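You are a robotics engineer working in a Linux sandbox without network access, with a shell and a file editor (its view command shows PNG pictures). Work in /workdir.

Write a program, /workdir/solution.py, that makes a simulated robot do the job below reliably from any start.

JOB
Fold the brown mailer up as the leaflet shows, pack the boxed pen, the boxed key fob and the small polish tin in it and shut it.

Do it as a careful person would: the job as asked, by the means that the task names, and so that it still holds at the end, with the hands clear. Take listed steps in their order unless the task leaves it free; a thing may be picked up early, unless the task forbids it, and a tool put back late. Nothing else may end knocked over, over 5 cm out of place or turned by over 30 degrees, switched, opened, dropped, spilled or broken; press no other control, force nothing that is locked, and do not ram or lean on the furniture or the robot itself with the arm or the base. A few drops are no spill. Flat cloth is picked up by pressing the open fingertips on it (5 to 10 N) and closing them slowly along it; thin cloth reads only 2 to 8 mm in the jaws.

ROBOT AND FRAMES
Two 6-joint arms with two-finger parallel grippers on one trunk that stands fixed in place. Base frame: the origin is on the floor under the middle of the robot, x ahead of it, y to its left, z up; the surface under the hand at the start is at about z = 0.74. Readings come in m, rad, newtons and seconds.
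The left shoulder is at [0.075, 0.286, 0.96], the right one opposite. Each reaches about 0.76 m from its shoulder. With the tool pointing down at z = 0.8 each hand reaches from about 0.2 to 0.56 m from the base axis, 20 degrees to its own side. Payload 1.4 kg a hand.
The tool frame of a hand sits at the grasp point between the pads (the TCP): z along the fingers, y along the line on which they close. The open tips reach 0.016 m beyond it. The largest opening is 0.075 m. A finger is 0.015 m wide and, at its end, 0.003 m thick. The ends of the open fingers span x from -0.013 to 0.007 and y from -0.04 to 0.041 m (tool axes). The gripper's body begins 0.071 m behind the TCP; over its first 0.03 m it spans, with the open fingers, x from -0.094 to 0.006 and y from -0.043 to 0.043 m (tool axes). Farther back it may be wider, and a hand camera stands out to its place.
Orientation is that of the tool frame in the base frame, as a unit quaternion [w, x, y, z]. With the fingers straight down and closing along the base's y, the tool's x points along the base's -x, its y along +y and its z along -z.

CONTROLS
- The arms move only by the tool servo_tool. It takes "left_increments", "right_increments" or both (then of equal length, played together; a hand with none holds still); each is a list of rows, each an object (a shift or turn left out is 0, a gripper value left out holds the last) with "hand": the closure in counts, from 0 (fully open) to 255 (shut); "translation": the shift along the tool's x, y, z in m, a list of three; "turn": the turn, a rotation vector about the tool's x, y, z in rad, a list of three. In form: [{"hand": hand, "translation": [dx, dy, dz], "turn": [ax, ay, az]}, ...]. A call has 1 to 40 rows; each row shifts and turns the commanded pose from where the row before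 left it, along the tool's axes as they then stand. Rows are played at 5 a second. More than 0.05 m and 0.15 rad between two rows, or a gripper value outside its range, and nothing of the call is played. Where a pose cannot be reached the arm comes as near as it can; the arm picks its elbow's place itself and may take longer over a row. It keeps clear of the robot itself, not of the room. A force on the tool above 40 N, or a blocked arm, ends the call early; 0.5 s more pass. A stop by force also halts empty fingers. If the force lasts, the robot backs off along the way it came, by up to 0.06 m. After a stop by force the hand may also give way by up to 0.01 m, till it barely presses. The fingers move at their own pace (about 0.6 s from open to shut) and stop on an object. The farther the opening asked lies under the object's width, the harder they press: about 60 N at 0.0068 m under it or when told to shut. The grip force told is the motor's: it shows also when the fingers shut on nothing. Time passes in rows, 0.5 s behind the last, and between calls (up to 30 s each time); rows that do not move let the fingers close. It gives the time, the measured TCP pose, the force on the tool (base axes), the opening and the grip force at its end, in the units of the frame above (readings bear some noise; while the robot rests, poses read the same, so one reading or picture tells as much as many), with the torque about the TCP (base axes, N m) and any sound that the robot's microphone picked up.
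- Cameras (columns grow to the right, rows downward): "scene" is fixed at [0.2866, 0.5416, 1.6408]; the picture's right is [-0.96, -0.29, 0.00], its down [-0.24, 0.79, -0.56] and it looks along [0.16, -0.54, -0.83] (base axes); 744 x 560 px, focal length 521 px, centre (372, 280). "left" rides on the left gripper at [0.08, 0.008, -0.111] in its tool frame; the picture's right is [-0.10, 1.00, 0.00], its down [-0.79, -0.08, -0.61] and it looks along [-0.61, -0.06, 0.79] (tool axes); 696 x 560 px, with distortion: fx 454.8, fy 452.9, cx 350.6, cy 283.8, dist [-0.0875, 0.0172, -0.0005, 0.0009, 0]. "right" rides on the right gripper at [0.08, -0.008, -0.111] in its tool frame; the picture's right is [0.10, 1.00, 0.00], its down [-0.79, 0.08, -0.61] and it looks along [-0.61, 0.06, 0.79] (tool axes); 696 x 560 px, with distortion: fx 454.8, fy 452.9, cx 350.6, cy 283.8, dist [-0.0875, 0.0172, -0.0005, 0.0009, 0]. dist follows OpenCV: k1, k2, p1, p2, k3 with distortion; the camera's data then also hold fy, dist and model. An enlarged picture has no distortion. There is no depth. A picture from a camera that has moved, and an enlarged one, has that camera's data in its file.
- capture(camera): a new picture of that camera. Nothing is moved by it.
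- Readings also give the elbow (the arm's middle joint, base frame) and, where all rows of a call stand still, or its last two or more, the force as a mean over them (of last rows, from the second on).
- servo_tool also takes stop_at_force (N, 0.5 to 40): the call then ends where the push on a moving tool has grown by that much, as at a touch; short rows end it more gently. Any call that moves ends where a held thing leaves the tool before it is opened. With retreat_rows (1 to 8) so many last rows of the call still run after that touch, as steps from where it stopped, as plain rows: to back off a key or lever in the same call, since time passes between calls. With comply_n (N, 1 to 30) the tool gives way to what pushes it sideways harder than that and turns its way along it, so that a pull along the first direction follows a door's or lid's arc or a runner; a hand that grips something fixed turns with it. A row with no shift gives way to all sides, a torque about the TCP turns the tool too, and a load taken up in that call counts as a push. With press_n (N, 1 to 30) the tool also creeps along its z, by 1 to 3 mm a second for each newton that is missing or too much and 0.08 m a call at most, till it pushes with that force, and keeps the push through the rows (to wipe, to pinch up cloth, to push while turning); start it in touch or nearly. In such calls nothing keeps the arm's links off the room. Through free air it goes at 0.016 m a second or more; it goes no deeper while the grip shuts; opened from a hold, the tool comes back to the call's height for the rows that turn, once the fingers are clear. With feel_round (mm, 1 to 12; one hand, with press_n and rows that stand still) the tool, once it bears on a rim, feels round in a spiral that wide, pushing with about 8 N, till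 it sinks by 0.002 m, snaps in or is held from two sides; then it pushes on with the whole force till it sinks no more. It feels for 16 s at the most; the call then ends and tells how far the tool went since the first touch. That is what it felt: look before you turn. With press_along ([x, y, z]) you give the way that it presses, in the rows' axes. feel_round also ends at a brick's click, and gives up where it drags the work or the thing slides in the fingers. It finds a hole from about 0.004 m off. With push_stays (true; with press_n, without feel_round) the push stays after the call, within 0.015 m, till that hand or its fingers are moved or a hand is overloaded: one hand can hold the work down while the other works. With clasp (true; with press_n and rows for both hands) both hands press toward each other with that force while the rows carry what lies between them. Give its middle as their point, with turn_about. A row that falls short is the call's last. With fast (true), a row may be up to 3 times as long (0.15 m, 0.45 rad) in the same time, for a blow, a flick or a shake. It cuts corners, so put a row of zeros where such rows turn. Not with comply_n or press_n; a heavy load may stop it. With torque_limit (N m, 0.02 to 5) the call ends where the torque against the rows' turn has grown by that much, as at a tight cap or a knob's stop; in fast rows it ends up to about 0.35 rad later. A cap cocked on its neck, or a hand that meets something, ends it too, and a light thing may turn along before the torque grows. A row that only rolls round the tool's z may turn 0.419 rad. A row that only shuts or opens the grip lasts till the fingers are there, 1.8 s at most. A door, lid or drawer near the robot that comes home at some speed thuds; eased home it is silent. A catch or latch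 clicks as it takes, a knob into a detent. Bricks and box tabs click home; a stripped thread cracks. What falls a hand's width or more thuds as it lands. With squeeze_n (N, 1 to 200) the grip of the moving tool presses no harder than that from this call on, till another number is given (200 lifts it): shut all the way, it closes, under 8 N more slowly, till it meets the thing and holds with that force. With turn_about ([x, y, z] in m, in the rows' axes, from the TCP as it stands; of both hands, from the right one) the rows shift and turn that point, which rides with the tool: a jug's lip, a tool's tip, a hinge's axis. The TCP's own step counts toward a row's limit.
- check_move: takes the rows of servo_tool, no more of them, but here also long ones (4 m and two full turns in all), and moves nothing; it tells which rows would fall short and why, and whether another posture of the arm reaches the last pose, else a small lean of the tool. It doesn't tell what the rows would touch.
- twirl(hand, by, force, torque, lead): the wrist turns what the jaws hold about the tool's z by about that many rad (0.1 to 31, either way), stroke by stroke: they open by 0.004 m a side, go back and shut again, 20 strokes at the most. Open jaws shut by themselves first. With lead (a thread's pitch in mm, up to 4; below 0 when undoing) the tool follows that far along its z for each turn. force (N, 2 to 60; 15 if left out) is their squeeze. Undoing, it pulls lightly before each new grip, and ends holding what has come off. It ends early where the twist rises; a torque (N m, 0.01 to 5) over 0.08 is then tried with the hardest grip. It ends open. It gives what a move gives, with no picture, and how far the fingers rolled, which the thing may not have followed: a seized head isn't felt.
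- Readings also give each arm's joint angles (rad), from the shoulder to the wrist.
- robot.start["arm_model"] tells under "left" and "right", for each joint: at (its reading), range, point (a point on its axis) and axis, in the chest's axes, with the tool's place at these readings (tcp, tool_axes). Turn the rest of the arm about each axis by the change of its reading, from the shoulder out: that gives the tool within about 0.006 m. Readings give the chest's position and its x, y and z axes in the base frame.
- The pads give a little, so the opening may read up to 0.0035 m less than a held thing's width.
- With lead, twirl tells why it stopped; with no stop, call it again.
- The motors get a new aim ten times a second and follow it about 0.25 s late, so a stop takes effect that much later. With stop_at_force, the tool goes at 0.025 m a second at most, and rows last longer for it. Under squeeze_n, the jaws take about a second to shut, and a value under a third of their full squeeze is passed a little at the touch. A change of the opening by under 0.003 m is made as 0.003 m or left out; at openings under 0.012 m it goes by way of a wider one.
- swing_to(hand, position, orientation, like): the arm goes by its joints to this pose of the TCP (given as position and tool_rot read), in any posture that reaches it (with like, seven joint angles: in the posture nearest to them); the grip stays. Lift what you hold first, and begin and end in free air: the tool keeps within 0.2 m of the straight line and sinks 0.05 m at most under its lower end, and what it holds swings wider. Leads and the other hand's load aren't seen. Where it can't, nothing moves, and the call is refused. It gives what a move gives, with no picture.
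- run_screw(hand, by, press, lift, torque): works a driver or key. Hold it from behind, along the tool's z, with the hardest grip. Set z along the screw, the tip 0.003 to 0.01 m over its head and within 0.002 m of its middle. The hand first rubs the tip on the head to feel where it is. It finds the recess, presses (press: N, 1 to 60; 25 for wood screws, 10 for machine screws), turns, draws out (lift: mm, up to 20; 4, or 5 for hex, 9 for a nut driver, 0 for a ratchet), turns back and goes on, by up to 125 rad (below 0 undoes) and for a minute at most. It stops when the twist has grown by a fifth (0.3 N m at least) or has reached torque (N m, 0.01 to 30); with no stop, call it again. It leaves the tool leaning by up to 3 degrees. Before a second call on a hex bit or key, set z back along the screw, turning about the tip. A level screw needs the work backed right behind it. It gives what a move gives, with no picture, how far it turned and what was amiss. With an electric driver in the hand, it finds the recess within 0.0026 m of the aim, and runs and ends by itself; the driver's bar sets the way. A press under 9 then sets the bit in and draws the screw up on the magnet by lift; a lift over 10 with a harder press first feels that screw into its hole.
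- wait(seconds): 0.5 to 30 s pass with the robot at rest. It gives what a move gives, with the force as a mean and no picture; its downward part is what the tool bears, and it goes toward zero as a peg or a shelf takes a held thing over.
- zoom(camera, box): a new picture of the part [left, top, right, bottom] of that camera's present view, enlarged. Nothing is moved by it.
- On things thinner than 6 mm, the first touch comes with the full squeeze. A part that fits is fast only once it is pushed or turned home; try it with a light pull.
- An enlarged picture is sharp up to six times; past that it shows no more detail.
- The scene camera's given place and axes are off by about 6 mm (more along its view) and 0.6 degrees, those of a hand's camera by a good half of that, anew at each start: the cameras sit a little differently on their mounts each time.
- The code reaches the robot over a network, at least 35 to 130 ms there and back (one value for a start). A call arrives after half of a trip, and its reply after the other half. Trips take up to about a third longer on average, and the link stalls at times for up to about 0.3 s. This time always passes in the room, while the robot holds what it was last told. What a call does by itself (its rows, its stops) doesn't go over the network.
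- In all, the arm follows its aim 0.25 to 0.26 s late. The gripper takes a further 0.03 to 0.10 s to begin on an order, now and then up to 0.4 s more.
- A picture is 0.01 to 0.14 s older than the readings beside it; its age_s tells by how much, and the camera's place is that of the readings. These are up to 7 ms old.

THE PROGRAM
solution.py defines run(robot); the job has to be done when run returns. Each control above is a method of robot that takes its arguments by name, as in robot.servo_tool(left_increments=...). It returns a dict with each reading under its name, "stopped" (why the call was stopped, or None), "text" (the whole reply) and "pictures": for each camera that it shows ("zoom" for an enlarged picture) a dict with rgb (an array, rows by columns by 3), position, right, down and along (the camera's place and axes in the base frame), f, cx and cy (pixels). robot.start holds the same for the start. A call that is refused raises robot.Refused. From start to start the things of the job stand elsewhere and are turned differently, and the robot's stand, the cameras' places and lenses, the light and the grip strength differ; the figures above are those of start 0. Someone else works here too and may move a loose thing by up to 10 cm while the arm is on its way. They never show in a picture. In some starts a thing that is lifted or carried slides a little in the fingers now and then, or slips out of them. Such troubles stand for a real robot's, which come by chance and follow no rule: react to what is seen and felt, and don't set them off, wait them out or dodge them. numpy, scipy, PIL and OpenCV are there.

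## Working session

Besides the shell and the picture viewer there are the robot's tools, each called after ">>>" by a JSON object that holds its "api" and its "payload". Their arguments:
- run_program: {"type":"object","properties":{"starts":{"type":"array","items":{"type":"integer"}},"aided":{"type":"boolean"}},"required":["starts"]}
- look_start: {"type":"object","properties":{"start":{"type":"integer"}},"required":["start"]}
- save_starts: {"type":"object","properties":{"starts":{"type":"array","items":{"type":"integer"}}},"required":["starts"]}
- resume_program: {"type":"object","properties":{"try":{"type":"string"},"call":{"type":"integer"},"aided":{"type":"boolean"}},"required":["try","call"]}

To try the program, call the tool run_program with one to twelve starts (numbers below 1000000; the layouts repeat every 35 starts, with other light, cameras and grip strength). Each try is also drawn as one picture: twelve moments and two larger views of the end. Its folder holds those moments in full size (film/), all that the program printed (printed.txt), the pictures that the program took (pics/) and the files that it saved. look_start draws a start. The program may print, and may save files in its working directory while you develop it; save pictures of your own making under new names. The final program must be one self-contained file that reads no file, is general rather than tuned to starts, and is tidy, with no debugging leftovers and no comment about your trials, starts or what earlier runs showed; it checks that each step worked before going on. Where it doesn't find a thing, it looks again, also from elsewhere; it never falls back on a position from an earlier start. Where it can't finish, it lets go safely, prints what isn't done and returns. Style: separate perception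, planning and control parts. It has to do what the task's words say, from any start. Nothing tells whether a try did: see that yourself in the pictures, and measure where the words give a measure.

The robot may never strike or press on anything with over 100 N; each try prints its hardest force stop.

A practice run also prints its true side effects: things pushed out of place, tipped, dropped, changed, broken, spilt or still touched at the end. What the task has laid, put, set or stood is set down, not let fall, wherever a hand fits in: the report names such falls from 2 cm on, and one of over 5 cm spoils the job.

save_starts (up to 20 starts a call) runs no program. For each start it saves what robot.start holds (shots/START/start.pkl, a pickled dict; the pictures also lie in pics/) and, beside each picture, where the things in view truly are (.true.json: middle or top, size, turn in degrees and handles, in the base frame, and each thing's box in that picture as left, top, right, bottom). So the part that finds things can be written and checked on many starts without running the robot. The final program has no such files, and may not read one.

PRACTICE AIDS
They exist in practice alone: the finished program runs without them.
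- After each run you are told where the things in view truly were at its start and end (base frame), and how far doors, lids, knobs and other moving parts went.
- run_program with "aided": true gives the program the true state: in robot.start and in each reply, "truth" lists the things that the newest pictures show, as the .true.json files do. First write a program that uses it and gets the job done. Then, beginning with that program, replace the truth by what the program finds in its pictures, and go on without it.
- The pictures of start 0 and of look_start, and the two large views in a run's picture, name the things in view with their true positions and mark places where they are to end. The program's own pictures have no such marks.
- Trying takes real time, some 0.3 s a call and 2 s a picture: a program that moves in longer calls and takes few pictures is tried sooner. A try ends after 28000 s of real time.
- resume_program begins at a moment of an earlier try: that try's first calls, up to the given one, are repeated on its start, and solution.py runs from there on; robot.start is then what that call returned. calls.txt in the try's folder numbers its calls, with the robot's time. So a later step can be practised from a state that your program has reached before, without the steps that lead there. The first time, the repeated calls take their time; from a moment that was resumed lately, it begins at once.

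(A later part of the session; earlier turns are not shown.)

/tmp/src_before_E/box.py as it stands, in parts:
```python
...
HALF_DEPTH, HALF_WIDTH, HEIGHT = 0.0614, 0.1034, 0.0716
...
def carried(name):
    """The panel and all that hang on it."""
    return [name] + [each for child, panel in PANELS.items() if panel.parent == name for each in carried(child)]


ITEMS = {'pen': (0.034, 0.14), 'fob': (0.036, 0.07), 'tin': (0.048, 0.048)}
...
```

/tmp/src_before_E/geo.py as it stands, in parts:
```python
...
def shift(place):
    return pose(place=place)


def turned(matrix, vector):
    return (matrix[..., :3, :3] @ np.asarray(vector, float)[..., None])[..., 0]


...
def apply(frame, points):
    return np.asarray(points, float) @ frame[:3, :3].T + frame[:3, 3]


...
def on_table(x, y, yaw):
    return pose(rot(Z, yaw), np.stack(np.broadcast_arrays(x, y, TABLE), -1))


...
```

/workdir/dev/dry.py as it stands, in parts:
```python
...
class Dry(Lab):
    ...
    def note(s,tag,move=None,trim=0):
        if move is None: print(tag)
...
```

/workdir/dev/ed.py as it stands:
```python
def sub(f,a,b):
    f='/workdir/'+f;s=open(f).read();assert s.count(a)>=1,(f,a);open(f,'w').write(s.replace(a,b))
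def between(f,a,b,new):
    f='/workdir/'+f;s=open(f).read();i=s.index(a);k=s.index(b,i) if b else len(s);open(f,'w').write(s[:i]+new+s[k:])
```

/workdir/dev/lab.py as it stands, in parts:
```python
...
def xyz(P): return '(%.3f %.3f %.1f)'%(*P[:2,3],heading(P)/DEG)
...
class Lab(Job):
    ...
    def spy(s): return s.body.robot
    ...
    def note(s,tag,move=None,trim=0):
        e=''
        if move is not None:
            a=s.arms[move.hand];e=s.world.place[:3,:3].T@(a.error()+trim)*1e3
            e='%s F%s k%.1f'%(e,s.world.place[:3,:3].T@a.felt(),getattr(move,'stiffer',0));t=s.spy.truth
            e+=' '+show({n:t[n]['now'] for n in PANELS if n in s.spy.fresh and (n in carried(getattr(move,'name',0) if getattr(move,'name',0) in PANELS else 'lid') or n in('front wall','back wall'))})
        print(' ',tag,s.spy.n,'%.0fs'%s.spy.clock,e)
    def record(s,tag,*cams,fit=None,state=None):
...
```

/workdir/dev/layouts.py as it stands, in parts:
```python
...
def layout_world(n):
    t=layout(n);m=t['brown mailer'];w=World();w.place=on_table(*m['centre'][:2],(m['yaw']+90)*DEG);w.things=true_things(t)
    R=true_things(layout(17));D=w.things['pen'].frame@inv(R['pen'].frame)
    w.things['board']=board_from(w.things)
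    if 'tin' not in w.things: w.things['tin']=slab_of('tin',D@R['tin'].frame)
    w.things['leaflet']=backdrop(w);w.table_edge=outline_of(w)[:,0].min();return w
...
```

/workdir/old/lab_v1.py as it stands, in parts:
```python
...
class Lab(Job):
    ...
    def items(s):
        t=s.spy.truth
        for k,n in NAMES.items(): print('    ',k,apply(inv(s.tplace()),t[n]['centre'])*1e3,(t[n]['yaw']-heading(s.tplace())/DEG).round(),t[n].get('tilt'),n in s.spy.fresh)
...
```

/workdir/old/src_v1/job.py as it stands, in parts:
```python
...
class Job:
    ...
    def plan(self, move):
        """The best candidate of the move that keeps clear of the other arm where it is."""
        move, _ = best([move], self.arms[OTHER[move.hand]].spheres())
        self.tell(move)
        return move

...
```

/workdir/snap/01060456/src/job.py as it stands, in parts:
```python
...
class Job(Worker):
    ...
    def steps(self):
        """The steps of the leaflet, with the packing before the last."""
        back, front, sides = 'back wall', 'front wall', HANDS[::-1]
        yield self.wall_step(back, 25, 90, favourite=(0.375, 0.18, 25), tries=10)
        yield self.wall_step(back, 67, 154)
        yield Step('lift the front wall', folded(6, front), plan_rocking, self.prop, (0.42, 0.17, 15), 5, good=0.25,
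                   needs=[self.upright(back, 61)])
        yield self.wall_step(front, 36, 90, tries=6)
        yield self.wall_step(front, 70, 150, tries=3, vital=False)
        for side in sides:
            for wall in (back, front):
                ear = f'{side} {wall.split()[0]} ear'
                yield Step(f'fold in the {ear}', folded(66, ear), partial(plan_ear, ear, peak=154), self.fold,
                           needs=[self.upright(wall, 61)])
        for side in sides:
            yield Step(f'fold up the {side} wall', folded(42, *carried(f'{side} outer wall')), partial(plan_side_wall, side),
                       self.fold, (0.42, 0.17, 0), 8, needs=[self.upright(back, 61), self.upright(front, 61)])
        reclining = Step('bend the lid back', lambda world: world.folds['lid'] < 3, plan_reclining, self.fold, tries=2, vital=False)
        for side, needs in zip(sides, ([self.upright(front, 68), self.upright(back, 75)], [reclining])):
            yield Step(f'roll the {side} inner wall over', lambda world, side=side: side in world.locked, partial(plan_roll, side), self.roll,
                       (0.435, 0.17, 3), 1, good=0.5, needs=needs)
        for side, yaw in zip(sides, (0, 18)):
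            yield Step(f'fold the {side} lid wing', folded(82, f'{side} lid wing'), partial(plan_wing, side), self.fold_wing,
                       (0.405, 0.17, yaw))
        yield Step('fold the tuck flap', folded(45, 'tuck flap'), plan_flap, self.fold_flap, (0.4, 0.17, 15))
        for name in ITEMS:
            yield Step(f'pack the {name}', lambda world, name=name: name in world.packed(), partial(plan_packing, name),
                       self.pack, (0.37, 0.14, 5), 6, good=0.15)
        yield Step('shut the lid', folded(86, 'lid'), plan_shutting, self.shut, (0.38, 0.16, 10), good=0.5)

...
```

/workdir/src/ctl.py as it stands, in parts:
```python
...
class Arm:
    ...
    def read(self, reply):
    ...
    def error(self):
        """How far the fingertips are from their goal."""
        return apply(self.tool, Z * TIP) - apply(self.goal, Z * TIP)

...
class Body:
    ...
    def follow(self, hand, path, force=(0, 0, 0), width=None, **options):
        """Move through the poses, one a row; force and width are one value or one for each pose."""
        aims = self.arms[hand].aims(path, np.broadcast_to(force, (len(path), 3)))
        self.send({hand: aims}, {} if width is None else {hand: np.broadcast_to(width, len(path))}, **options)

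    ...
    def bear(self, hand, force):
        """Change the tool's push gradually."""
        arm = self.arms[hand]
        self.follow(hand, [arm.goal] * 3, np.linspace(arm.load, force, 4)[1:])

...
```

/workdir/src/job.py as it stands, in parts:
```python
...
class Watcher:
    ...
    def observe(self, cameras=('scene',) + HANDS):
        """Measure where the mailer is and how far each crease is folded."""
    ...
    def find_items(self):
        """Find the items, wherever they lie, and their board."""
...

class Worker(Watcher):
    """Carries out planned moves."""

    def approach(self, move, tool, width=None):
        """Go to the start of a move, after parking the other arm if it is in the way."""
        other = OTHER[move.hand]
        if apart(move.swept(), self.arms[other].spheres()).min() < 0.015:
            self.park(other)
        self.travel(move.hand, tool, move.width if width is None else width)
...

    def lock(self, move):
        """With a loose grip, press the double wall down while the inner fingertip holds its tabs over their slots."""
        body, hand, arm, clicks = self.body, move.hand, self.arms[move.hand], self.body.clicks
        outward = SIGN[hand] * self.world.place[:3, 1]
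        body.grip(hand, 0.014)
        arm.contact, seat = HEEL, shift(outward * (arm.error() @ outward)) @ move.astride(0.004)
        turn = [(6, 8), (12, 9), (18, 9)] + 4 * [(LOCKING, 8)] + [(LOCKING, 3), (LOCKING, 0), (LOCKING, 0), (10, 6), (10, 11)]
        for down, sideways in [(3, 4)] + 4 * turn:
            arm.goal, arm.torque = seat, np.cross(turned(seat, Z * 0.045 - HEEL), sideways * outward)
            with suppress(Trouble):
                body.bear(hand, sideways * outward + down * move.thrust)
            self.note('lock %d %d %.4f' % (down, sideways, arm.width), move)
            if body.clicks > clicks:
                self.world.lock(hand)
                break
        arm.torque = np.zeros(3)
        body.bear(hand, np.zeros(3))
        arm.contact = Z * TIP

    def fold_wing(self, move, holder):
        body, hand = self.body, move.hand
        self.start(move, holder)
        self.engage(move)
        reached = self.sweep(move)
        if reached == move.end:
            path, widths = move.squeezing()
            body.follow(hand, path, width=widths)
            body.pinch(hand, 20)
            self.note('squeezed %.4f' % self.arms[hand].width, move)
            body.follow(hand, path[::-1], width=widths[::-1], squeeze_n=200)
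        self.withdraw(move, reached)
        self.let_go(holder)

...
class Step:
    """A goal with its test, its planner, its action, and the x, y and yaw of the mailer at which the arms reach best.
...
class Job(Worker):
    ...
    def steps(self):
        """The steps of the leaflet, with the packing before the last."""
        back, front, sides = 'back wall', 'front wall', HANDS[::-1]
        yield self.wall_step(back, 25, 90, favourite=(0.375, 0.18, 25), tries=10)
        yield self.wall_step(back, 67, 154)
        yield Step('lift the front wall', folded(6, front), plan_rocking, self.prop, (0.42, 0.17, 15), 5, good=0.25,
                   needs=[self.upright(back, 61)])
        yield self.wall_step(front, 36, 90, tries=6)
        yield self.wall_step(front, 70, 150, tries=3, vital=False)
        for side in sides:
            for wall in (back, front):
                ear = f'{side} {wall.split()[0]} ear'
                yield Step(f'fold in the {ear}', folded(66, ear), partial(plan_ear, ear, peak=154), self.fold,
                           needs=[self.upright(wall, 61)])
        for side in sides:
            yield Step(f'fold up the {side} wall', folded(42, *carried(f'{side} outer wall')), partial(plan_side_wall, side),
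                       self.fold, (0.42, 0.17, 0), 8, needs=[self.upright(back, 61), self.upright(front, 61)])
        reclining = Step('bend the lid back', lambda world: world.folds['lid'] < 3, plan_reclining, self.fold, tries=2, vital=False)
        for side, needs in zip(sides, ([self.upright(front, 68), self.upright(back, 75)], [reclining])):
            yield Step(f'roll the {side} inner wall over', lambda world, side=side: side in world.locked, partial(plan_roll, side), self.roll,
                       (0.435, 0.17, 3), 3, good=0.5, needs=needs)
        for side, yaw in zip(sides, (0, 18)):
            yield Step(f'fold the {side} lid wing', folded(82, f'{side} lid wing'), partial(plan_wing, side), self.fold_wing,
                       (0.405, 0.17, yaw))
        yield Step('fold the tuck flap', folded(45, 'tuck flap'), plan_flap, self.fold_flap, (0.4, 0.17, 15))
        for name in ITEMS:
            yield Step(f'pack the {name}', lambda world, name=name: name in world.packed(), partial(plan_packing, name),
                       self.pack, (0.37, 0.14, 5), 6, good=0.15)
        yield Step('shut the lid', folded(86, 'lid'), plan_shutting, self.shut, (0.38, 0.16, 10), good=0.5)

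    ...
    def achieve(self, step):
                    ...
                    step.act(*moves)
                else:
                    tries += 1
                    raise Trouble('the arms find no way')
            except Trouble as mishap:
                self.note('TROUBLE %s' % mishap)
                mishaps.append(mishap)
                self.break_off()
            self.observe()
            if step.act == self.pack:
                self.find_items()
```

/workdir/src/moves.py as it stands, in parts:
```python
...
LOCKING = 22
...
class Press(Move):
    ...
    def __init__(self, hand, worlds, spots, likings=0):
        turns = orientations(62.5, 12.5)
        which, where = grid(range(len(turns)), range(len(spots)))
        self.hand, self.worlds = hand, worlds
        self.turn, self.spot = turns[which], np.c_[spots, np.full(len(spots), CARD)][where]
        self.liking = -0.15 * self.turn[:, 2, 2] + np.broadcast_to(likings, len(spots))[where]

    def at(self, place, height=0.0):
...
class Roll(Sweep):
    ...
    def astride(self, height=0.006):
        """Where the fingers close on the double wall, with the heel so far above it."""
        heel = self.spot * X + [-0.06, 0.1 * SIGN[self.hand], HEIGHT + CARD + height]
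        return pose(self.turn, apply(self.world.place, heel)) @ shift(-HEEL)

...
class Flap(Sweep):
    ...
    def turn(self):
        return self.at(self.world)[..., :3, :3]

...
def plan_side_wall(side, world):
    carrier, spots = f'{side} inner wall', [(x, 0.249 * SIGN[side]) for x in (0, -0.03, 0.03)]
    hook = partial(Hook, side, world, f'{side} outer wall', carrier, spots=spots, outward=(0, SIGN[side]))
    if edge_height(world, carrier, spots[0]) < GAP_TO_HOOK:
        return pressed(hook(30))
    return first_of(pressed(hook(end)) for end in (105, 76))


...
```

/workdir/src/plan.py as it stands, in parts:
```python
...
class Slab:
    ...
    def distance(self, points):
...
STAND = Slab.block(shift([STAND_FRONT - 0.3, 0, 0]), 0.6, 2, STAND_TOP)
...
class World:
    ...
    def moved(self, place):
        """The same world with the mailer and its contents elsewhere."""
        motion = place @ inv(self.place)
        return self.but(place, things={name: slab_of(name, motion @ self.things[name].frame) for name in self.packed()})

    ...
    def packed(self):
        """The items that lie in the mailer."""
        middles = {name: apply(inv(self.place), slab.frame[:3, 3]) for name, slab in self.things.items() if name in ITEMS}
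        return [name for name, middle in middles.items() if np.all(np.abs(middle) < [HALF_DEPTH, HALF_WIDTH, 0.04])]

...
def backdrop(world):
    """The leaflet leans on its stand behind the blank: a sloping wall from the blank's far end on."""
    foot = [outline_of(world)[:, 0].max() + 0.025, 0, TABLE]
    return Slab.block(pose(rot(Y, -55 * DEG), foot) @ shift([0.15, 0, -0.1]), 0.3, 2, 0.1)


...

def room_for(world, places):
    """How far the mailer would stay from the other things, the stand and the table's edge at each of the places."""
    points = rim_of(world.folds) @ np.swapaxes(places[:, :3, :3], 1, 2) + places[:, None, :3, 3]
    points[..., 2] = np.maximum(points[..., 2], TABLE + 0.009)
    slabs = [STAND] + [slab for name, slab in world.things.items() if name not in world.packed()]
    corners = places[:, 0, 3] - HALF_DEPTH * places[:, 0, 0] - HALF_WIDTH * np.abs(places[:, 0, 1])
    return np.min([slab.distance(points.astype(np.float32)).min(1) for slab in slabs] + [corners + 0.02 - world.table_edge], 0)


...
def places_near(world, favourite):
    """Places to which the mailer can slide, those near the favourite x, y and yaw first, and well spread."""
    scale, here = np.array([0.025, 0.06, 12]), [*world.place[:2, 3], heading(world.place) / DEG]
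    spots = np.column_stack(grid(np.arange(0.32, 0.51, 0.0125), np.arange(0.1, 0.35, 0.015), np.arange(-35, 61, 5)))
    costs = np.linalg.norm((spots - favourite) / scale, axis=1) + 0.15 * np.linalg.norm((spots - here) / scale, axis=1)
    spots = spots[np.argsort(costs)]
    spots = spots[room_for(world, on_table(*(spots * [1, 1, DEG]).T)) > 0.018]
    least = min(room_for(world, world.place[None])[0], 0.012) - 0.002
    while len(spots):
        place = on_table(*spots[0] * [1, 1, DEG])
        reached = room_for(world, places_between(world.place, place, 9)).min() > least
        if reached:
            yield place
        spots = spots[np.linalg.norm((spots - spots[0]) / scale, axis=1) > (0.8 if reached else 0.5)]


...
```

```bash
cd /workdir; python3 - <<'E'
import sys;sys.path.insert(0,'dev')
from ed import *
f='src/job.py'
s=open(f).read()
a=s.index('    def lock(self, move):');b=s.index('    def fold_wing(')
s=s[:a]+'''    def lock(self, move):
        """Press the double wall down with the heel till its tabs click.

        By turns a pinch and the inner fingertip of a loose grip hold the tabs over their slots."""
        body, hand, arm, clicks = self.body, move.hand, self.arms[move.hand], self.body.clicks
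        outward, seat, arm.contact = SIGN[hand] * self.world.place[:3, 1], move.astride(0.004), HEEL
        pinched = [(down, 0, squeeze) for down, squeeze in ((5, 25), (14, 25), (LOCKING, 25), (LOCKING, 5))]
        loose = [(LOCKING, 0), (LOCKING, 4), (8, 8), (14, 9)] + 4 * [(LOCKING, 8)] + [(LOCKING, 3), (LOCKING, 0)]
        for stroke in 6 * (pinched + [(down, sideways, None) for down, sideways in loose]):
            down, sideways, squeeze = stroke
            if stroke == pinched[0] or stroke == pinched[1]:
                seat = shift(outward * ((apply(arm.tool, Z * TIP) - apply(seat, Z * TIP)) @ outward)) @ seat
            arm.goal, arm.torque = seat, np.cross(turned(seat, Z * 0.045 - HEEL), sideways * outward)
            forces = np.linspace(arm.load, sideways * outward + down * move.thrust, 4)[1:]
            with suppress(Trouble):
                body.follow(hand, [seat] * 3, forces, 0 if squeeze else 0.014, squeeze_n=squeeze or 200)
            self.note('lock %d %d %s %.4f' % (down, sideways, squeeze, arm.width), move)
            if body.clicks > clicks:
                self.world.lock(hand)
                break
        arm.torque = np.zeros(3)
        body.bear(hand, np.zeros(3))
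        arm.contact = Z * TIP

'''+s[b:]
open(f,'w').write(s)
E
sed -n '/^class Recline/,/^class Rock/p;/^class Shut/,/^def ranked/p;/^def plan_reclining/,/^def plan_side/p;/^def plan_packing/,/^def plan_lookout/p' src/moves.py | grep -v '^$'; sed -n '/^def best_pair/,/^class Gaze/p;/^def lies_flat/,/^def plan_propping/p' src/moves.py | grep -v '^$'
```

```text
class Recline(Push):
    """Bends the lid back, out of the way of the side walls."""
    def __init__(self, hand, world, end):
        super().__init__(hand, world, 'lid', 'lid', end, [(0.22, y * SIGN[hand]) for y in (0, 0.04, 0.08)])
    def relaxed(self, angle, share=1):
        return self.loaded(angle * (1 - 0.8 * share))
    def resistance(self, angle):
        return -0.6
class Rock(Push):
class Shut(Move):
    """The open fingers come down astride the fold between lid and tuck flap, and lead the flap into the box.
    The rear fingertip bears so near the lid's crease that it outweighs the flap's push, and the box stays put."""
    varied = ('lean', 'facing', 'first', 'upright', 'spot', 'liking')
    reach, rear, flap, tucked = 0.048, 0.0726, 115, 63
    def __init__(self, hand, world):
        self.hand, self.world = hand, world
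        self.lean, self.facing, self.first, self.upright, y = grid(
            np.arange(-52.5, 53, 7.5), (1, -1), (0, 10, 20), (-10, -5, 0), (-0.02, 0, 0.02))
        self.spot = np.outer(y, Y)
        self.liking = -0.003 * np.abs(self.lean) - 0.002 * self.first - 0.03 * self.upright - 3 * np.abs(y)
    def state(self, lid, flap):
        return self.world.but(folds={'lid': lid, 'tuck flap': flap})
    def states(self):
        """Lid angle, flap angle, and how far the rear finger stands off the lid, all along the move."""
        lid, flap = self.world.folds['lid'], self.world.folds['tuck flap']
        over = max(lid + 4, 21)
        return np.array([(lid, flap, 1), (lid + 0.3 * (over - lid), flap + 9, 1), (over, flap + 17, 1),
                         (over + 4, flap + 27, 0), (max(over + 6, 33), 100, 0), (max(over + 8, 41), self.flap, 0),
                         (54, self.flap, 0), (self.tucked, self.flap - 2, 0)])
    def holding(self, front, pitch, width):
        """Pose of the hand with its front fingertip at that point."""
        turn = rot(Y, -pitch * DEG)
        tips = pose(turn @ rot(X, self.lean * DEG) @ axes(-Z, np.multiply.outer(self.facing, Y)), front + self.spot)
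        return self.world.place @ shift(turn[..., 0] * np.asarray(width)[..., None] / 2) @ tips @ shift(-Z * TIP)
    def at(self, lid, flap, apart):
        """Tool pose and opening with a fingertip on each side of the fold."""
        frames = panel_frames(self.state(lid, flap).folds)
        front = apply(frames['tuck flap'], PANELS['tuck flap'].hinge * X + X * self.reach)
        early = np.interp(lid + flap, (40, 90), (1, 0))
        pitch = np.maximum(early * self.first + (1 - early) * self.upright, lid - 51)
        closing, normal = turned(rot(Y, -pitch * DEG), X), frames['lid'][:3, 2]
        chord = (apply(frames['lid'], X * 0.2) - front) @ normal / (closing @ normal)
        width = np.minimum(chord + apart * (OPEN - chord), OPEN)
        return self.holding(front, pitch, width), width
    def pressing(self, lid, rear, pitch=3):
        """Pose of the open hand whose rear fingertip bears on the lid so far behind the fold."""
        tip = apply(panel_frames(self.state(lid, 90).folds)['lid'], (PANELS['tuck flap'].hinge - rear) * X)
        return self.holding(tip - rot(Y, -pitch * DEG) @ X * OPEN, pitch, OPEN)
    def clear(self):
        behind = -self.world.frames()['tuck flap'][:3, 2] * 0.02
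        return shift(behind + Z * 0.02) @ self.at(*self.states()[0])[0]
    def away(self):
        return shift(Z * 0.07) @ self.pressing(90, 0.04) @ shift(-Z * 0.04)
    def stations(self):
        touch = ['lid', 'tuck flap', 'front wall']
        leading = [(*self.at(*state), self.state(*state[:2])) for state in self.states()]
        return ([Station(tools, np.mean(width), world, touch, 0.06) for tools, width, world in leading]
                + [Station(self.pressing(lid, rear), OPEN, self.state(lid, 92), touch, 0.06)
                   for lid, rear in ((80, self.rear), (90, 0.04))]
                + [Station(self.clear(), OPEN, self.world), Station(self.away(), OPEN, self.state(90, 90))])
def ranked(move, others=None):
def plan_reclining(world):
    return top(clamped(Recline(hand, world, -14)) for hand in HANDS if OTHER[hand] in world.locked)
def plan_side_wall(side, world):
def plan_packing(name, world):
    for hand in HANDS[::-1]:
        take, merits = ranked(Take(hand, world, name))
        pitches, first = np.unique(take.pitch, return_index=True)
        score, *put = best(Put(hand, world, name, pitches, (merits + take.liking)[first] - 1)) if len(first) else NO_PLAN
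        if put:
            return score, take.pick(first[list(pitches).index(put[0].pitch)]), put[0]
    return NO_PLAN
def plan_shutting(world):
    return top(best(Shut(hand, world)) for hand in HANDS)
def plan_drag(world, goal):
    """Holds with which the mailer slides to the goal: a clamp on a finished wall, or else a press of each hand."""
    worlds = [world.moved(place) for place in places_between(world.place, goal, 3)]
    if world.locked:
        return top(best(Clamp(side, worlds)) for side in world.locked)
    scores, presses = [], []
    for hand in HANDS[::-1]:
        ys = (0.07, 0.14, 0.21) if lies_flat(hand, world) else (0.04, 0.08)
        spots = [(x, y * SIGN[hand]) for x in (-0.02, 0, 0.03) for y in ys]
        press = Press(hand, worlds, spots, [-abs(abs(y) - 0.14) - abs(x) for x, y in spots])
        press.liking -= 3 * np.abs(press.turn[:, 2, 1])
        score, *press = best(press, presses[0].swept() if presses else None)
        if not press:
            return NO_PLAN
        scores, presses = scores + [score], presses + press
    return min(scores), *presses
def plan_lookout(arm, world, points, steepest, eyes, shunned, others):
def best_pair(move, holder, tries=14):
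    """The best candidates of a move and of the other hand's hold that keep clear of each other, after their score."""
    move, merits = ranked(move)
    if not len(merits):
        return NO_PLAN
    holder, hold_merits = ranked(holder)
    plan = NO_PLAN
    if len(hold_merits):
        some = np.unique(np.geomspace(1, len(hold_merits), 500).astype(int) - 1)
        holder, hold_merits = holder.pick(some), hold_merits[some]
        held = np.array([station.spheres(holder.hand, ...) for station in holder.stations()[:2]])
        for k in np.unique(np.geomspace(1, len(merits), tries).astype(int) - 1):
            one = move.pick(k)
            if merits[k] + one.liking + holder.liking.max() <= plan[0]:
                break
            both = np.minimum(np.minimum(hold_merits, merits[k]), merit(apart(held, one.swept()).min(0)))
            scores = np.where(both > GOOD_ENOUGH, both + holder.liking + one.liking - holder.strain(one), -np.inf)
            if scores.max() > plan[0]:
                plan = scores.max(), one, holder.pick(scores.argmax())
    return plan
class Gaze(Move):
def lies_flat(side, world):
    return edge_height(world, f'{side} inner wall', (0, 0.249 * SIGN[side])) < 0.005
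def side_spots(side, world):
    spots = [(x, y * SIGN[side]) for x in (-0.04, -0.02, 0, 0.02, 0.04) for y in (0.125, 0.145, 0.165)]
    return spots if lies_flat(side, world) else []
def pressed(move, spots=()):
    """Plan for the move while the other hand presses on the floor or on one of the further spots."""
    return best_pair(move, Press(OTHER[move.hand], move.worlds(), FLOOR_SPOTS + list(spots)))
def clamped(move):
    return best_pair(move, Clamp(OTHER[move.hand], move.worlds()))
def plan_back_wall(world, peak):
    spots = [(0.2372, 0.112), (0.2345, 0.1195)]
    hook = partial(Hook, 'left', world, 'back wall', 'left lid wing', spots=spots, outward=(0.94, 0.34))
    if edge_height(world, 'left lid wing', spots[0]) < GAP_TO_HOOK:
        return first_of(pressed(hook(end)) for end in (45, 30))
    if world.folds['back wall'] < 22:
        return pressed(hook(90))
    return pressed(hook(peak, width=0.032), side_spots('right', world))
def plan_propping(rock, end):
```

```bash
cd /workdir; python3 - <<'E'
import sys;sys.path.insert(0,'dev')
from ed import *
f='src/plan.py'
sub(f,".max() + 0.025, 0, TABLE]",".max() + 0.055, 0, TABLE]")
sub(f,'''    slabs = [STAND] + [slab for name, slab in world.things.items() if name not in world.packed()]
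    corners = places[:, 0, 3] - HALF_DEPTH * places[:, 0, 0] - HALF_WIDTH * np.abs(places[:, 0, 1])
    return np.min([slab.distance(points.astype(np.float32)).min(1) for slab in slabs] + [corners + 0.02 - world.table_edge], 0)
''','''    points = points.astype(np.float32)
    rooms = [slab.distance(points).min(1) for name, slab in world.things.items() if name not in world.packed()]
    stand = STAND.distance(points) + 0.05 * (points[..., 2] < TABLE + 0.01)
    return np.min(rooms + [stand.min(1), 0.06 - overhang(world, places)], 0)
''')
sub(f,'''def room_for(world, places):''','''def overhang(world, places):
    """How far the floor's nearest corner may stand out over the table's edge at each of the places."""
    return world.table_edge - places[:, 0, 3] + HALF_DEPTH * places[:, 0, 0] + HALF_WIDTH * np.abs(places[:, 0, 1])


def room_for(world, places):''')
sub(f,'''    spots = spots[np.argsort(costs)]
''','''    spots = spots[np.argsort(costs + 30 * np.maximum(overhang(world, on_table(*(spots * [1, 1, DEG]).T)), 0))]
''')
sub('src/moves.py','''        self.liking = -0.15 * self.turn[:, 2, 2] + np.broadcast_to(likings, len(spots))[where]
''','''        unsupported = np.max([world.table_edge - apply(world.place, self.spot)[:, 0] for world in worlds], 0).clip(0)
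        self.liking = -0.15 * self.turn[:, 2, 2] + np.broadcast_to(likings, len(spots))[where] - 40 * unsupported
''')
f='src/job.py'
sub(f,'''        for name in ITEMS:
            yield Step(f'pack''','''        opening = Step('open the lid', lambda world: world.folds['lid'] < 30, plan_reclining, self.fold, tries=3, vital=False)
        for name in ITEMS:
            yield Step(f'pack''')
sub(f,"(0.38, 0.16, 10), good=0.5)","(0.38, 0.16, 10), good=0.5, needs=[opening])")
sub(f,'''            self.observe()
            if step.act == self.pack:
                self.find_items()''','''            try:
                self.observe()
                if step.act == self.pack:
                    self.find_items()
            except Trouble as mishap:
                self.note('TROUBLE %s' % mishap)
                mishaps.append(mishap)''')
E
./snap.sh "    j=restore(robot,'095_start11/ck/0753.pkl');j.work()"; (OMP_NUM_THREADS=1 nice python3 dev/dry.py 1 20 >/dev/null 2>&1; OMP_NUM_THREADS=1 nice python3 dev/dry.py 3 >/dev/null 2>&1) &
```

```text
ok /workdir/snap/01092520
```

>>> {"api": "resume_program", "payload": {"try": "runs/095_start11", "call": 753, "aided": true}}

```text
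start 11: the program ran to its end; ended at 1978 s after 379 calls; force stops 1, the hardest at 57 N; side effects: none; picture: runs/104_start11/film.png
truly, at the start (base frame, m): brown mailer middle [0.365, 0.245, 0.741], turned -98.0 degrees; boxed pen middle [0.378, -0.173, 0.766], turned 64.0 degrees; brown mailer inside top [0.369, 0.245, 0.743], turned -98.0 degrees; boxed key fob middle [0.393, -0.098, 0.766], turned 64.0 degrees; small polish tin middle [0.506, -0.161, 0.766], turned 64.0 degrees; brown mailer back wall middle [0.461, 0.231, 0.741], turned to -0.0 degrees (shut 90.0, open 0.0); brown mailer right outer wall middle [0.345, 0.108, 0.741], turned to 0.0 degrees (shut 90.0, open 0.0); brown mailer front wall middle [0.269, 0.259, 0.741], turned to 0.0 degrees (shut 90.0, open 0.0); brown mailer right back ear middle [0.441, 0.105, 0.741], turned to 0.0 degrees (shut 90.0, open 0.0); brown mailer right wall top middle [0.339, 0.069, 0.741], turned to 0.0 degrees (shut 90.0, open 0.0); brown mailer right front ear middle [0.252, 0.133, 0.741], turned to -0.0 degrees (shut 90.0, open 0.0); order board middle [0.421, -0.153, 0.749], turned 64.0 degrees; brown mailer left outer wall middle [0.385, 0.383, 0.741], turned to 0.0 degrees (shut 90.0, open 0.0); brown mailer right inner wall middle [0.334, 0.032, 0.741], turned to 0.0 degrees (shut 90.0, open 0.0); brown mailer lid middle [0.555, 0.217, 0.741], turned to -0.0 degrees (shut 90.0, open 0.0); brown mailer left back ear middle [0.478, 0.358, 0.741], turned to 0.0 degrees (shut 90.0, open 0.0)
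truly, at the end (base frame, m): brown mailer middle [0.421, 0.209, 0.741], turned -86.0 degrees; boxed pen middle [0.378, -0.173, 0.766], turned 64.0 degrees; brown mailer inside top [0.425, 0.209, 0.743], turned -86.0 degrees; boxed key fob middle [0.393, -0.098, 0.766], turned 64.0 degrees; small polish tin middle [0.506, -0.161, 0.766], turned 64.0 degrees; brown mailer right lid wing middle [0.512, 0.096, 0.871], turned to -0.0 degrees (shut 90.0, open 0.0); brown mailer tuck flap middle [0.511, 0.215, 0.962], turned to -0.3 degrees (shut 90.0, open 0.0); brown mailer right inner wall middle [0.432, 0.051, 0.789], turned to 72.4 degrees (shut 90.0, open 0.0); brown mailer right front ear middle [0.386, 0.102, 0.781], turned to 81.0 degrees (shut 90.0, open 0.0); brown mailer right wall top middle [0.433, 0.034, 0.757], turned to 40.7 degrees (shut 90.0, open 0.0); brown mailer lid middle [0.504, 0.214, 0.87], turned to 8.9 degrees (shut 90.0, open 0.0); brown mailer front wall middle [0.352, 0.204, 0.776], turned to 78.1 degrees (shut 90.0, open 0.0); brown mailer right back ear middle [0.471, 0.108, 0.781], turned to 81.3 degrees (shut 90.0, open 0.0); brown mailer left lid wing middle [0.495, 0.333, 0.871], turned to 1.2 degrees (shut 90.0, open 0.0); brown mailer right outer wall middle [0.43, 0.07, 0.748], turned to 10.3 degrees (shut 90.0, open 0.0); brown mailer left front ear middle [0.372, 0.307, 0.781], turned to 86.2 degrees (shut 90.0, open 0.0)
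truly, parts that move: brown mailer back wall turns from 90 (shut) to 0 (open) degrees: -0 at the start, -0 to 83.1 on the way, 76.4 at the end; brown mailer right outer wall turns from 90 (shut) to 0 (open) degrees: 0 at the start, -1.9 to 90.5 on the way, 10.3 at the end; brown mailer front wall turns from 90 (shut) to 0 (open) degrees: 0 at the start, 0 to 89 on the way, 78.1 at the end; brown mailer right back ear turns from 90 (shut) to 0 (open) degrees: 0 at the start, 0 to 98.7 on the way, 81.3 at the end; brown mailer right wall top turns from 90 (shut) to 0 (open) degrees: 0 at the start, 0 to 72.3 on the way, 40.7 at the end; brown mailer right front ear turns from 90 (shut) to 0 (open) degrees: -0 at the start, -0 to 93.4 on the way, 81 at the end; brown mailer left outer wall turns from 90 (shut) to 0 (open) degrees: 0 at the start, 0 to 24.1 on the way, 24.1 at the end; brown mailer right inner wall turns from 90 (shut) to 0 (open) degrees: 0 at the start, 0 to 124.5 on the way, 72.4 at the end
EXC Trouble('could not roll the right inner wall over')
```

```bash
cd /workdir; head -1 runs/104_start11/log.txt; awk '/^LOOK/{exit} /pinch| lock |SOUND|!!|moved|FORCE/' runs/104_start11/log.txt | sed 's/  */ /g;s/ k[0-9]\.[0-9]//;s/ROW90 //;s/FW8. //;s/ [0-9]*s \[/[/;s/lock //;s/None/-/;s/; the comm.*//' | cut -c1-100 | awk 'NR<34||NR%9==0'; for n in 1 20 3; do tail -1 /tmp/dry$n.txt | cut -c1-150; grep -c "PLAN drag" /tmp/dry$n.txt; grep "DONE\|Trouble" /tmp/dry$n.txt | cut -c1-100; done
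```

```text
/workdir/runs/104_start11 Fri Jan  1 09:25:36 2027
 moved 758 mailer [7. 1. 0.] yaw-1 tilt0
 pinch 0.0248 782[ 7.7 10.6 14.3] F[-0.2 0.1 -3.2] BW77 RWT37 RIW115
 pinch 0.0181 783[ 7.4 7.4 14. ] F[ 0.4 0.7 -3.8] BW78 RWT44 RIW117
 pinch 0.0089 784[ 6.6 4.7 13.2] F[-0.7 1.2 -2.5] BW80 RWT53 RIW124
 5 0 25 0.0089 785[ 6.9 0.6 14.9] F[-1.6 0.4 -6.3] BW80 RWT54 RIW123
 14 0 25 0.0089 786[ 6.9 0.9 15.5] F[ 0.2 -0.2 -13.3] BW81 RWT56 RIW123
 22 0 25 0.0085 787[ 7.6 -1.3 10.7] F[ 5. 1. -27.6] BW81 RWT57 RIW122
 !! 788 stopped stopped in row 2 (right hand): the force on the tool passed its limit at 57 N (the r
 22 0 5 0.0096 790[0. 0. 0.] F[ 0.3 -0.4 -2. ] BW82 RWT58 RIW121
 22 0 - 0.0137 791[9.5 1.7 6.8] F[ 1.8 -2.2 -20.2] BW82 RWT55 RIW119
 22 4 - 0.0133 792[8.1 0.6 4.4] F[ 1.4 -6.6 -19. ] BW82 RWT56 RIW118
 moved 793 mailer [ 1. -5. 0.] yaw-1 tilt0
 8 8 - 0.0133 793[ 6.4 -7.3 1.4] F[ 0.2 -9.6 -10.4] BW82 RWT58 RIW118
 14 9 - 0.0133 794[ 6.9 -7.8 3.3] F[ 0.1 -11.9 -12.6] BW82 RWT59 RIW118
 22 8 - 0.0129 795[ 6.5 -8.3 3.1] F[ -0.8 -13.3 -15.1] BW82 RWT60 RIW117
 22 8 - 0.0133 796[ 6.6 -8.6 3. ] F[ -0.8 -13.3 -15. ] BW82 RWT61 RIW116
 22 8 - 0.0129 797[ 6.5 -8.7 2.8] F[ -0.9 -13.3 -15. ] BW82 RWT63 RIW114
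 22 8 - 0.0129 798[ 6.6 -9. 2.9] F[ -0.9 -13.3 -15. ] BW82 RWT64 RIW113
 22 3 - 0.0133 799[ 6.2 -7.4 3.3] F[ 1.1 -5. -19.8] BW83 RWT66 RIW110
 22 0 - 0.0137 800[ 6.3 -5.1 3.6] F[ 1.4 -0.4 -20.7] BW83 RWT69 RIW106
 5 0 25 0.0089 801[ 6.2 -3.5 1.2] F[-0.3 0.8 -6.6] BW83 RWT69 RIW111
 14 0 25 0.0085 802[6.6 1.4 2.1] F[ 1.1 -0.3 -14. ] BW83 RWT68 RIW112
 22 0 25 0.0085 803[5.7 1.6 2.2] F[ 1. -1.6 -17.8] BW83 RWT68 RIW112
 22 0 5 0.0085 804[5.7 1.5 2. ] F[ 1. -1.6 -17.8] BW83 RWT68 RIW112
 22 0 - 0.0137 805[6.3 4.2 3. ] F[ 1.5 -1.7 -19.7] BW83 RWT69 RIW106
 22 4 - 0.0133 806[6.1 2.8 1.5] F[ 1.1 -6.3 -17.7] BW83 RWT70 RIW105
 8 8 - 0.0137 807[ 6.1 -1.8 -0.2] F[ -0.2 -10.7 -7.7] BW83 RWT70 RIW105
 14 9 - 0.0137 808[ 6. -2.6 0.5] F[ -1.4 -13.5 -6.8] BW83 RWT70 RIW105
 22 8 - 0.0137 809[ 6.1 -1.8 1.7] F[ -1.3 -14.5 -12.4] BW83 RWT70 RIW105
 22 8 - 0.0137 810[ 6.3 -2.3 1.6] F[ -1.5 -14.5 -12.3] BW83 RWT70 RIW105
 22 8 - 0.0137 811[ 6.2 -2.4 1.7] F[ -1.4 -14.4 -12.3] BW83 RWT70 RIW105
 22 8 - 0.0137 812[ 6.2 -2.5 1.7] F[ -1.4 -14.4 -12.3] BW83 RWT70 RIW105
 22 3 - 0.0137 813[ 7. -2.2 2.4] F[ 2.1 -5.4 -20.8] BW83 RWT70 RIW105
 14 0 25 0.0085 816[7.1 2.1 3.8] F[ -0.4 -1. -10.4] BW83 RWT69 RIW111
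 22 8 - 0.0144 825[ 6.7 -0.4 1.5] F[ -0.5 -13.5 -11.9] BW83 RWT71 RIW103
 22 4 - 0.0137 834[6.5 1.8 1.5] F[ 0.1 -6.8 -15. ] BW83 RWT71 RIW104
 5 0 25 0.0089 843[ 5.1 -1.3 -0.4] F[ -0. 1.6 -10.1] BW83 RWT69 RIW111
 22 8 - 0.0144 852[ 7.5 -0.6 1. ] F[ -1.2 -13.6 -11.1] BW83 RWT72 RIW102
 22 0 - 0.0148 861[7.9 4.7 2.8] F[ 0.3 -1.9 -17.5] BW83 RWT72 RIW102
 22 0 - 0.0144 870[8.2 1.1 1.9] F[ 2. -1.1 -21.2] BW83 RWT72 RIW102
DONE
9
DONE
DONE
5
DONE

6
    raise Trouble(f'could not {step.goal}' + ''.join(f'; {mishap}' for mishap in mishaps[-1:]))
geo.Trouble: could not fold up the right wall; the arms find no way
```

```bash
cd /workdir; python3 - <<'E'
import sys;sys.path.insert(0,'dev')
from ed import *
f='src/job.py'
s=open(f).read()
a=s.index("        pinched = [(down, 0, squeeze)");b=s.index("            if body.clicks > clicks:")
s=s[:a]+'''        seat = shift(outward * (arm.error() @ outward)) @ seat
        for down, sideways, width, squeeze in locking_strokes():
            arm.goal, arm.torque = seat, np.cross(turned(seat, Z * 0.045 - HEEL), sideways * outward)
            forces = np.linspace(arm.load, sideways * outward + down * move.thrust, 4)[[1, 2, 3, 3]]
            with suppress(Trouble):
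                body.follow(hand, [seat] * 4, forces, width, squeeze_n=squeeze)
            self.note('lock %d %d %d %.4f' % (down, sideways, squeeze, arm.width), move)
'''+s[b:]
s=s.replace('''class Worker(Watcher):''','''def locking_strokes():
    """Downward and outward force, opening and squeeze for each stroke of pressing a double wall home."""
    loose = [(5, 6), (14, 9)] + 3 * [(LOCKING, 8)] + [(LOCKING, 3), (LOCKING, 0), (LOCKING, 0)]
    yield from ((down, sideways, 0.014, 200) for down, sideways in loose)
    for squeeze in (10, 16, 25, 10, 25):
        yield from ((down, sideways, 0, squeeze) for down, sideways in [(LOCKING, 0), (26, 0), (LOCKING, 8)])
        yield from ((down, sideways, 0.0125, 200) for down, sideways in [(LOCKING, 8), (LOCKING, 8), (LOCKING, 4), (26, 0)])


class Worker(Watcher):''')
s=s.replace("(0.435, 0.17, 3), 3, good=0.5","(0.435, 0.17, 3), 1, good=0.5")
open(f,'w').write(s)
sub('dev/lab.py',"        print(' ',tag,s.spy.n,","        if tag.startswith('lock'): e+=' S%.1f T%.1f'%(sum(t[n]['now'] for n in carried(move.name))-270,t[move.hand+' wall top']['now'])\n        print(' ',tag,s.spy.n,")
E
cat > dev/lks.sh <<'E'
grep -E " lock |SOUND|!!|moved|FORCE|Roll " /workdir/runs/$1/log.txt | sed -E 's/ +/ /g;s/ k[0-9]\.[0-9].* S/ S/;s/ [0-9]+ [0-9]+s \[/[/;s/lock //;s/; the comm.*//;s/stopped stopped in row//;s/0\.0([0-9]{3})/\1/;s/\.[0-9]?([] ])/\1/g' | cut -c1-70
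E
chmod +x dev/lks.sh; ./snap.sh "    j=restore(robot,'095_start11/ck/0753.pkl');j.work()"; grep -E "^PLAN|place" /tmp/dry3.txt | tail -24 | cut -c1-60 | tr '\n' ';' | sed 's/  */ /g'; grep -m1 ITEMS /tmp/dry3.txt
```

```text
ok /workdir/snap/01094742
 place [45.8 28. 30. ] -inf; place [47. 17.5 35. ] -inf; place [42. 34. 20.] -inf; place [47. 31. 15.] -inf; place [48.3 29.5 5. ] -inf; place [42. 25. 40.] -inf; place [48.3 20.5 30. ] -inf; place [47. 32.5 0. ] -inf; place [45.8 22. 40. ] -inf; place [42. 29.5 35. ] -inf; place [49.5 22. 20. ] -inf; place [38.3 25. 35. ] -inf; place [42. 17.5 45. ] -inf; place [47. 25. 35.] -inf; place [38.3 34. 15. ] -inf; place [43.3 22. 45. ] -inf; place [45.8 34. 20. ] -inf; place [40.8 32.5 30. ] -inf; place [47. 31. 25.] -inf; place [44.5 31. 35. ] -inf; place [43.3 34. 30. ] -inf; place [45.8 14.5 45. ] -inf; place [37. 31. 25.] -inf; place [48.3 28. 30. ] -inf;
```

>>> {"api": "resume_program", "payload": {"try": "runs/095_start11", "call": 753, "aided": true}}

```text
start 11: the program ran to its end; ended at 1590 s after 93 calls; force stops 0; side effects: none; picture: runs/105_start11/film.png
truly, at the start (base frame, m): brown mailer middle [0.365, 0.245, 0.741], turned -98.0 degrees; boxed pen middle [0.378, -0.173, 0.766], turned 64.0 degrees; brown mailer inside top [0.369, 0.245, 0.743], turned -98.0 degrees; boxed key fob middle [0.393, -0.098, 0.766], turned 64.0 degrees; small polish tin middle [0.506, -0.161, 0.766], turned 64.0 degrees; brown mailer back wall middle [0.461, 0.231, 0.741], turned to -0.0 degrees (shut 90.0, open 0.0); brown mailer right outer wall middle [0.345, 0.108, 0.741], turned to 0.0 degrees (shut 90.0, open 0.0); brown mailer front wall middle [0.269, 0.259, 0.741], turned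 to 0.0 degrees (shut 90.0, open 0.0); brown mailer right back ear middle [0.441, 0.105, 0.741], turned to 0.0 degrees (shut 90.0, open 0.0); brown mailer right wall top middle [0.339, 0.069, 0.741], turned to 0.0 degrees (shut 90.0, open 0.0); brown mailer right front ear middle [0.252, 0.133, 0.741], turned to -0.0 degrees (shut 90.0, open 0.0); order board middle [0.421, -0.153, 0.749], turned 64.0 degrees; brown mailer left outer wall middle [0.385, 0.383, 0.741], turned to 0.0 degrees (shut 90.0, open 0.0); brown mailer right inner wall middle [0.334, 0.032, 0.741], turned to 0.0 degrees (shut 90.0, open 0.0); brown mailer lid middle [0.555, 0.217, 0.741], turned to -0.0 degrees (shut 90.0, open 0.0); brown mailer left back ear middle [0.478, 0.358, 0.741], turned to 0.0 degrees (shut 90.0, open 0.0)
truly, at the end (base frame, m): brown mailer middle [0.413, 0.218, 0.741], turned -86.0 degrees; boxed pen middle [0.378, -0.173, 0.766], turned 64.0 degrees; brown mailer inside top [0.417, 0.219, 0.743], turned -86.0 degrees; boxed key fob middle [0.393, -0.098, 0.766], turned 64.0 degrees; small polish tin middle [0.506, -0.161, 0.766], turned 64.0 degrees; brown mailer right lid wing middle [0.502, 0.106, 0.871], turned to -0.0 degrees (shut 90.0, open 0.0); brown mailer right inner wall middle [0.422, 0.104, 0.814], turned to 71.0 degrees (shut 90.0, open 0.0); brown mailer right wall top middle [0.424, 0.071, 0.8], turned to 39.7 degrees (shut 90.0, open 0.0); brown mailer tuck flap middle [0.498, 0.225, 0.962], turned to -0.4 degrees (shut 90.0, open 0.0); brown mailer right front ear middle [0.379, 0.111, 0.781], turned to 81.1 degrees (shut 90.0, open 0.0); brown mailer right outer wall middle [0.423, 0.093, 0.769], turned to 51.0 degrees (shut 90.0, open 0.0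); brown mailer right back ear middle [0.463, 0.118, 0.781], turned to 81.3 degrees (shut 90.0, open 0.0); brown mailer lid middle [0.493, 0.224, 0.871], turned to 9.0 degrees (shut 90.0, open 0.0); brown mailer front wall middle [0.345, 0.213, 0.776], turned to 78.1 degrees (shut 90.0, open 0.0); brown mailer left lid wing middle [0.483, 0.343, 0.871], turned to 1.3 degrees (shut 90.0, open 0.0); brown mailer left front ear middle [0.364, 0.317, 0.781], turned to 86.2 degrees (shut 90.0, open 0.0)
truly, parts that move: brown mailer back wall turns from 90 (shut) to 0 (open) degrees: -0 at the start, -0 to 83.2 on the way, 77.9 at the end; brown mailer right outer wall turns from 90 (shut) to 0 (open) degrees: 0 at the start, 0 to 90.4 on the way, 51 at the end; brown mailer front wall turns from 90 (shut) to 0 (open) degrees: 0 at the start, 0 to 87.9 on the way, 78.1 at the end; brown mailer right back ear turns from 90 (shut) to 0 (open) degrees: 0 at the start, 0 to 98.7 on the way, 81.3 at the end; brown mailer right wall top turns from 90 (shut) to 0 (open) degrees: 0 at the start, 0 to 71.4 on the way, 39.7 at the end; brown mailer right front ear turns from 90 (shut) to 0 (open) degrees: -0 at the start, -0 to 91.4 on the way, 81.1 at the end; brown mailer left outer wall turns from 90 (shut) to 0 (open) degrees: 0 at the start, 0 to 23.4 on the way, 23.4 at the end; brown mailer right inner wall turns from 90 (shut) to 0 (open) degrees: 0 at the start, 0 to 124.5 on the way, 71 at the end
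EXC Trouble('could not roll the right inner wall over')
```

```bash
cd /workdir; sed -i 's/;s\/\\.\[0-9\]?(\[\] \])\/\\1\/g//' dev/lks.sh; dev/lks.sh 105_start11 | sed -E 's/\.[0-9]?([] ])([^T])/\1\2/g;s/\[ /[/g' | head -36; grep -n -A4 "^def crease_torque" src/moves.py | tail -4 | cut -c1-170; grep -n "^GAINS\|^FLEX\|^PLAY\|^FINGER\|^CARD\|^HEIGHT\|HALF_DEPTH,.*=" src/*.py | cut -c1-150
```

```text
 Roll right 228 z [7 0 -6] x [-6 -0 -7] spot [15 -228 0.
 moved 758 mailer [6 1 0] yaw-1 tilt0
 5 6 200 155[6 0 14] F[-2 -9 -1] S-12.9 T46.1
 moved 786 mailer [1 -4 0] yaw-1 tilt0
 14 9 200 148[5 -2 0] F[-3 -15 -5] S-7.9 T49.2
 !! 787  3 (right hand): the held thing left the tool
 !! 790  4 (right hand): the held thing left the tool
 !! 793  5 (right hand): the arm was blocked
 22 8 200 141[0 0 0] F[-1 -0 0] S-6.3 T56.0
 22 8 200 133[7 -4 3] F[-0 -13 -12] S-5.0 T57.5
 22 8 200 133[7 -4 3] F[-0 -13 -12] S-4.9 T59.3
 22 3 200 137[7 -4 4] F[0 -6 -18] S-5.3 T60.7
 22 0 200 141[7 -3 4] F[1 -1 -20] S-5.5 T62.0
 22 0 200 141[7 -3 4] F[1 -1 -20] S-5.6 T63.0
 22 0 10 089[7 -4 4] F[3 1 -22] S0.1 T65.7
 26 0 10 089[6 -4 3] F[3 0 -23] S0.1 T65.7
 22 8 10 089[6 -6 2] F[-0 -11 -15] S0.0 T66.2
 22 8 200 141[7 -8 1] F[0 -11 -16] S-4.3 T70.1
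 22 8 200 141[6 -9 1] F[0 -11 -16] S-4.3 T70.0
 22 4 200 137[6 -9 1] F[0 -5 -21] S-4.2 T69.9
 26 0 200 133[6 -7 3 ] F[1 -0 -24] S-3.8 T69.6
 22 0 16 126[7 -6 2] F[2 0 -23] S-3.3 T68.9
 26 0 16 126[7 -5 4] F[2 0 -22] S-3.3 T68.8
 22 8 16 107[7 -9 1] F[0 -10 -16] S-1.3 T68.9
 22 8 200 129[7 -10 1] F[0 -10 -16] S-3.1 T69.6
 22 8 200 133[7 -10 1] F[0 -10 -16] S-3.2 T69.6
 22 4 200 133[6 -10 1] F[0 -5 -19] S-3.1 T69.6
 26 0 200 137[7 -8 2] F[1 -0 -22] S-3.2 T70.0
 22 0 25 089[7 -9 1] F[2 1 -24] S0.5 T69.8
 26 0 25 089[7 -8 2] F[3 0 -24] S0.4 T69.7
 22 8 25 089[7 -10 0] F[-0 -11 -15] S0.3 T69.7
 22 8 200 122[7 -11 0] F[-0 -11 -15] S-1.4 T69.7
 22 8 200 122[7 -11 0] F[-0 -11 -15] S-1.4 T69.7
 22 4 200 126[8 -11 1] F[0 -5 -19] S-1.5 T69.7
 26 0 200 129[9 -10 2] F[3 -0 -25] S-1.4 T69.7
 22 0 10 092[9 -11 2] F[2 -0 -21] S0.3 T70.3
28-    """Torque at which a crease gives way."""
29-    outline = PANELS[name].outline
30-    on_crease = np.abs((outline - PANELS[name].hinge[:2]) @ PANELS[name].outward[:2]) < 1e-4
31-    return STIFFNESS * np.ptp(outline[on_crease] @ PANELS[name].axis[:2])
src/box.py:6:CARD = 0.003
src/box.py:7:HALF_DEPTH, HALF_WIDTH, HEIGHT = 0.0614, 0.1034, 0.0716
src/ctl.py:9:PLAY = np.array([0.15, 0.11, 0.05, 0.04, 0.13, 0.14]) * DEG
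src/geo.py:129:GAINS = np.array([80, 80, 80, 10, 10, 10])
src/geo.py:130:FLEX = np.array([0, 0.06, 0.06, 0.55, 0.55, 0]) * DEG
src/geo.py:205:FINGER = finger_spheres()
src/see.py:7:FINGERTIP = np.array([0.0068, 0.0388, 0.0145])
```

```bash
cd /workdir; python3 - <<'E'
import sys;sys.path.insert(0,'dev')
from ed import *
f='src/job.py'
s=open(f).read()
a=s.index("def locking_strokes");b=s.index("class Worker(Watcher)")
s=s[:a]+'''def locking_strokes():
    """Downward force, outward force, outward twist, opening and squeeze for each stroke of pressing a double wall home."""
    for down, sideways in [(5, 5), (14, 6), (LOCKING, 0), (LOCKING, 0)]:
        yield down, sideways, 0.11 * sideways, 0.014, 200
    for snug in (0.0098, 0.009, 0.0106):
        yield from 4 * [(24, 0, 0, snug, 200)]
        yield 24, 0, 0, 0.014, 200
    for squeeze in (10, 25):
        yield from 2 * [(26, 0, 0, 0, squeeze)]
        yield LOCKING, 5, 1.6, 0, squeeze
        yield from 3 * [(LOCKING, 5, 1.6, 0.013, 200)]


'''+s[b:]
s=s.replace("for down, sideways, width, squeeze in locking_strokes():","for down, sideways, twist, width, squeeze in locking_strokes():")
s=s.replace("arm.goal, arm.torque = seat, np.cross(turned(seat, Z * 0.045 - HEEL), sideways * outward)","arm.goal, arm.torque = seat, twist * np.cross(seat[:3, 2], outward) - 0.022 * down * self.world.place[:3, 1]")
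s=s.replace("(down, sideways, squeeze, arm.width)","(down, sideways, width*1e4 or squeeze, arm.width)")
open(f,'w').write(s)
E
./snap.sh "    j=restore(robot,'095_start11/ck/0753.pkl');j.work()"; cat > /tmp/t2.py <<'E'
import sys;sys.path.insert(0,'/workdir/dev')
from lab import *
from layouts import layout_world
w=layout_world(3);print({k:xyz(v.frame) for k,v in w.things.items()},w.table_edge,xyz(w.place))
w=w.but(folds={'back wall':75,'front wall':75,**{f'{s} {e} ear':82 for s in HANDS for e in('front','back')}})
for y in (.16,.19,.22,.25,.28):
  for x in (.36,.39,.42,.45):
    o=''
    for a in (-15,0,15,30,45):
        P=on_table(x,y,a*DEG);r=room_for(w,P[None])[0];ww=w.moved(P);ww.attempt=0
        o+='%4.0f'%(r*1e3)+(':%.1f'%plan_side_wall('right',ww)[0] if r>.005 else ':    ')
    print(x,y,o,flush=True)
E
(OMP_NUM_THREADS=1 nice python3 /tmp/t2.py > /tmp/t2.txt 2>&1 &)
```

```text
ok /workdir/snap/01095416
```

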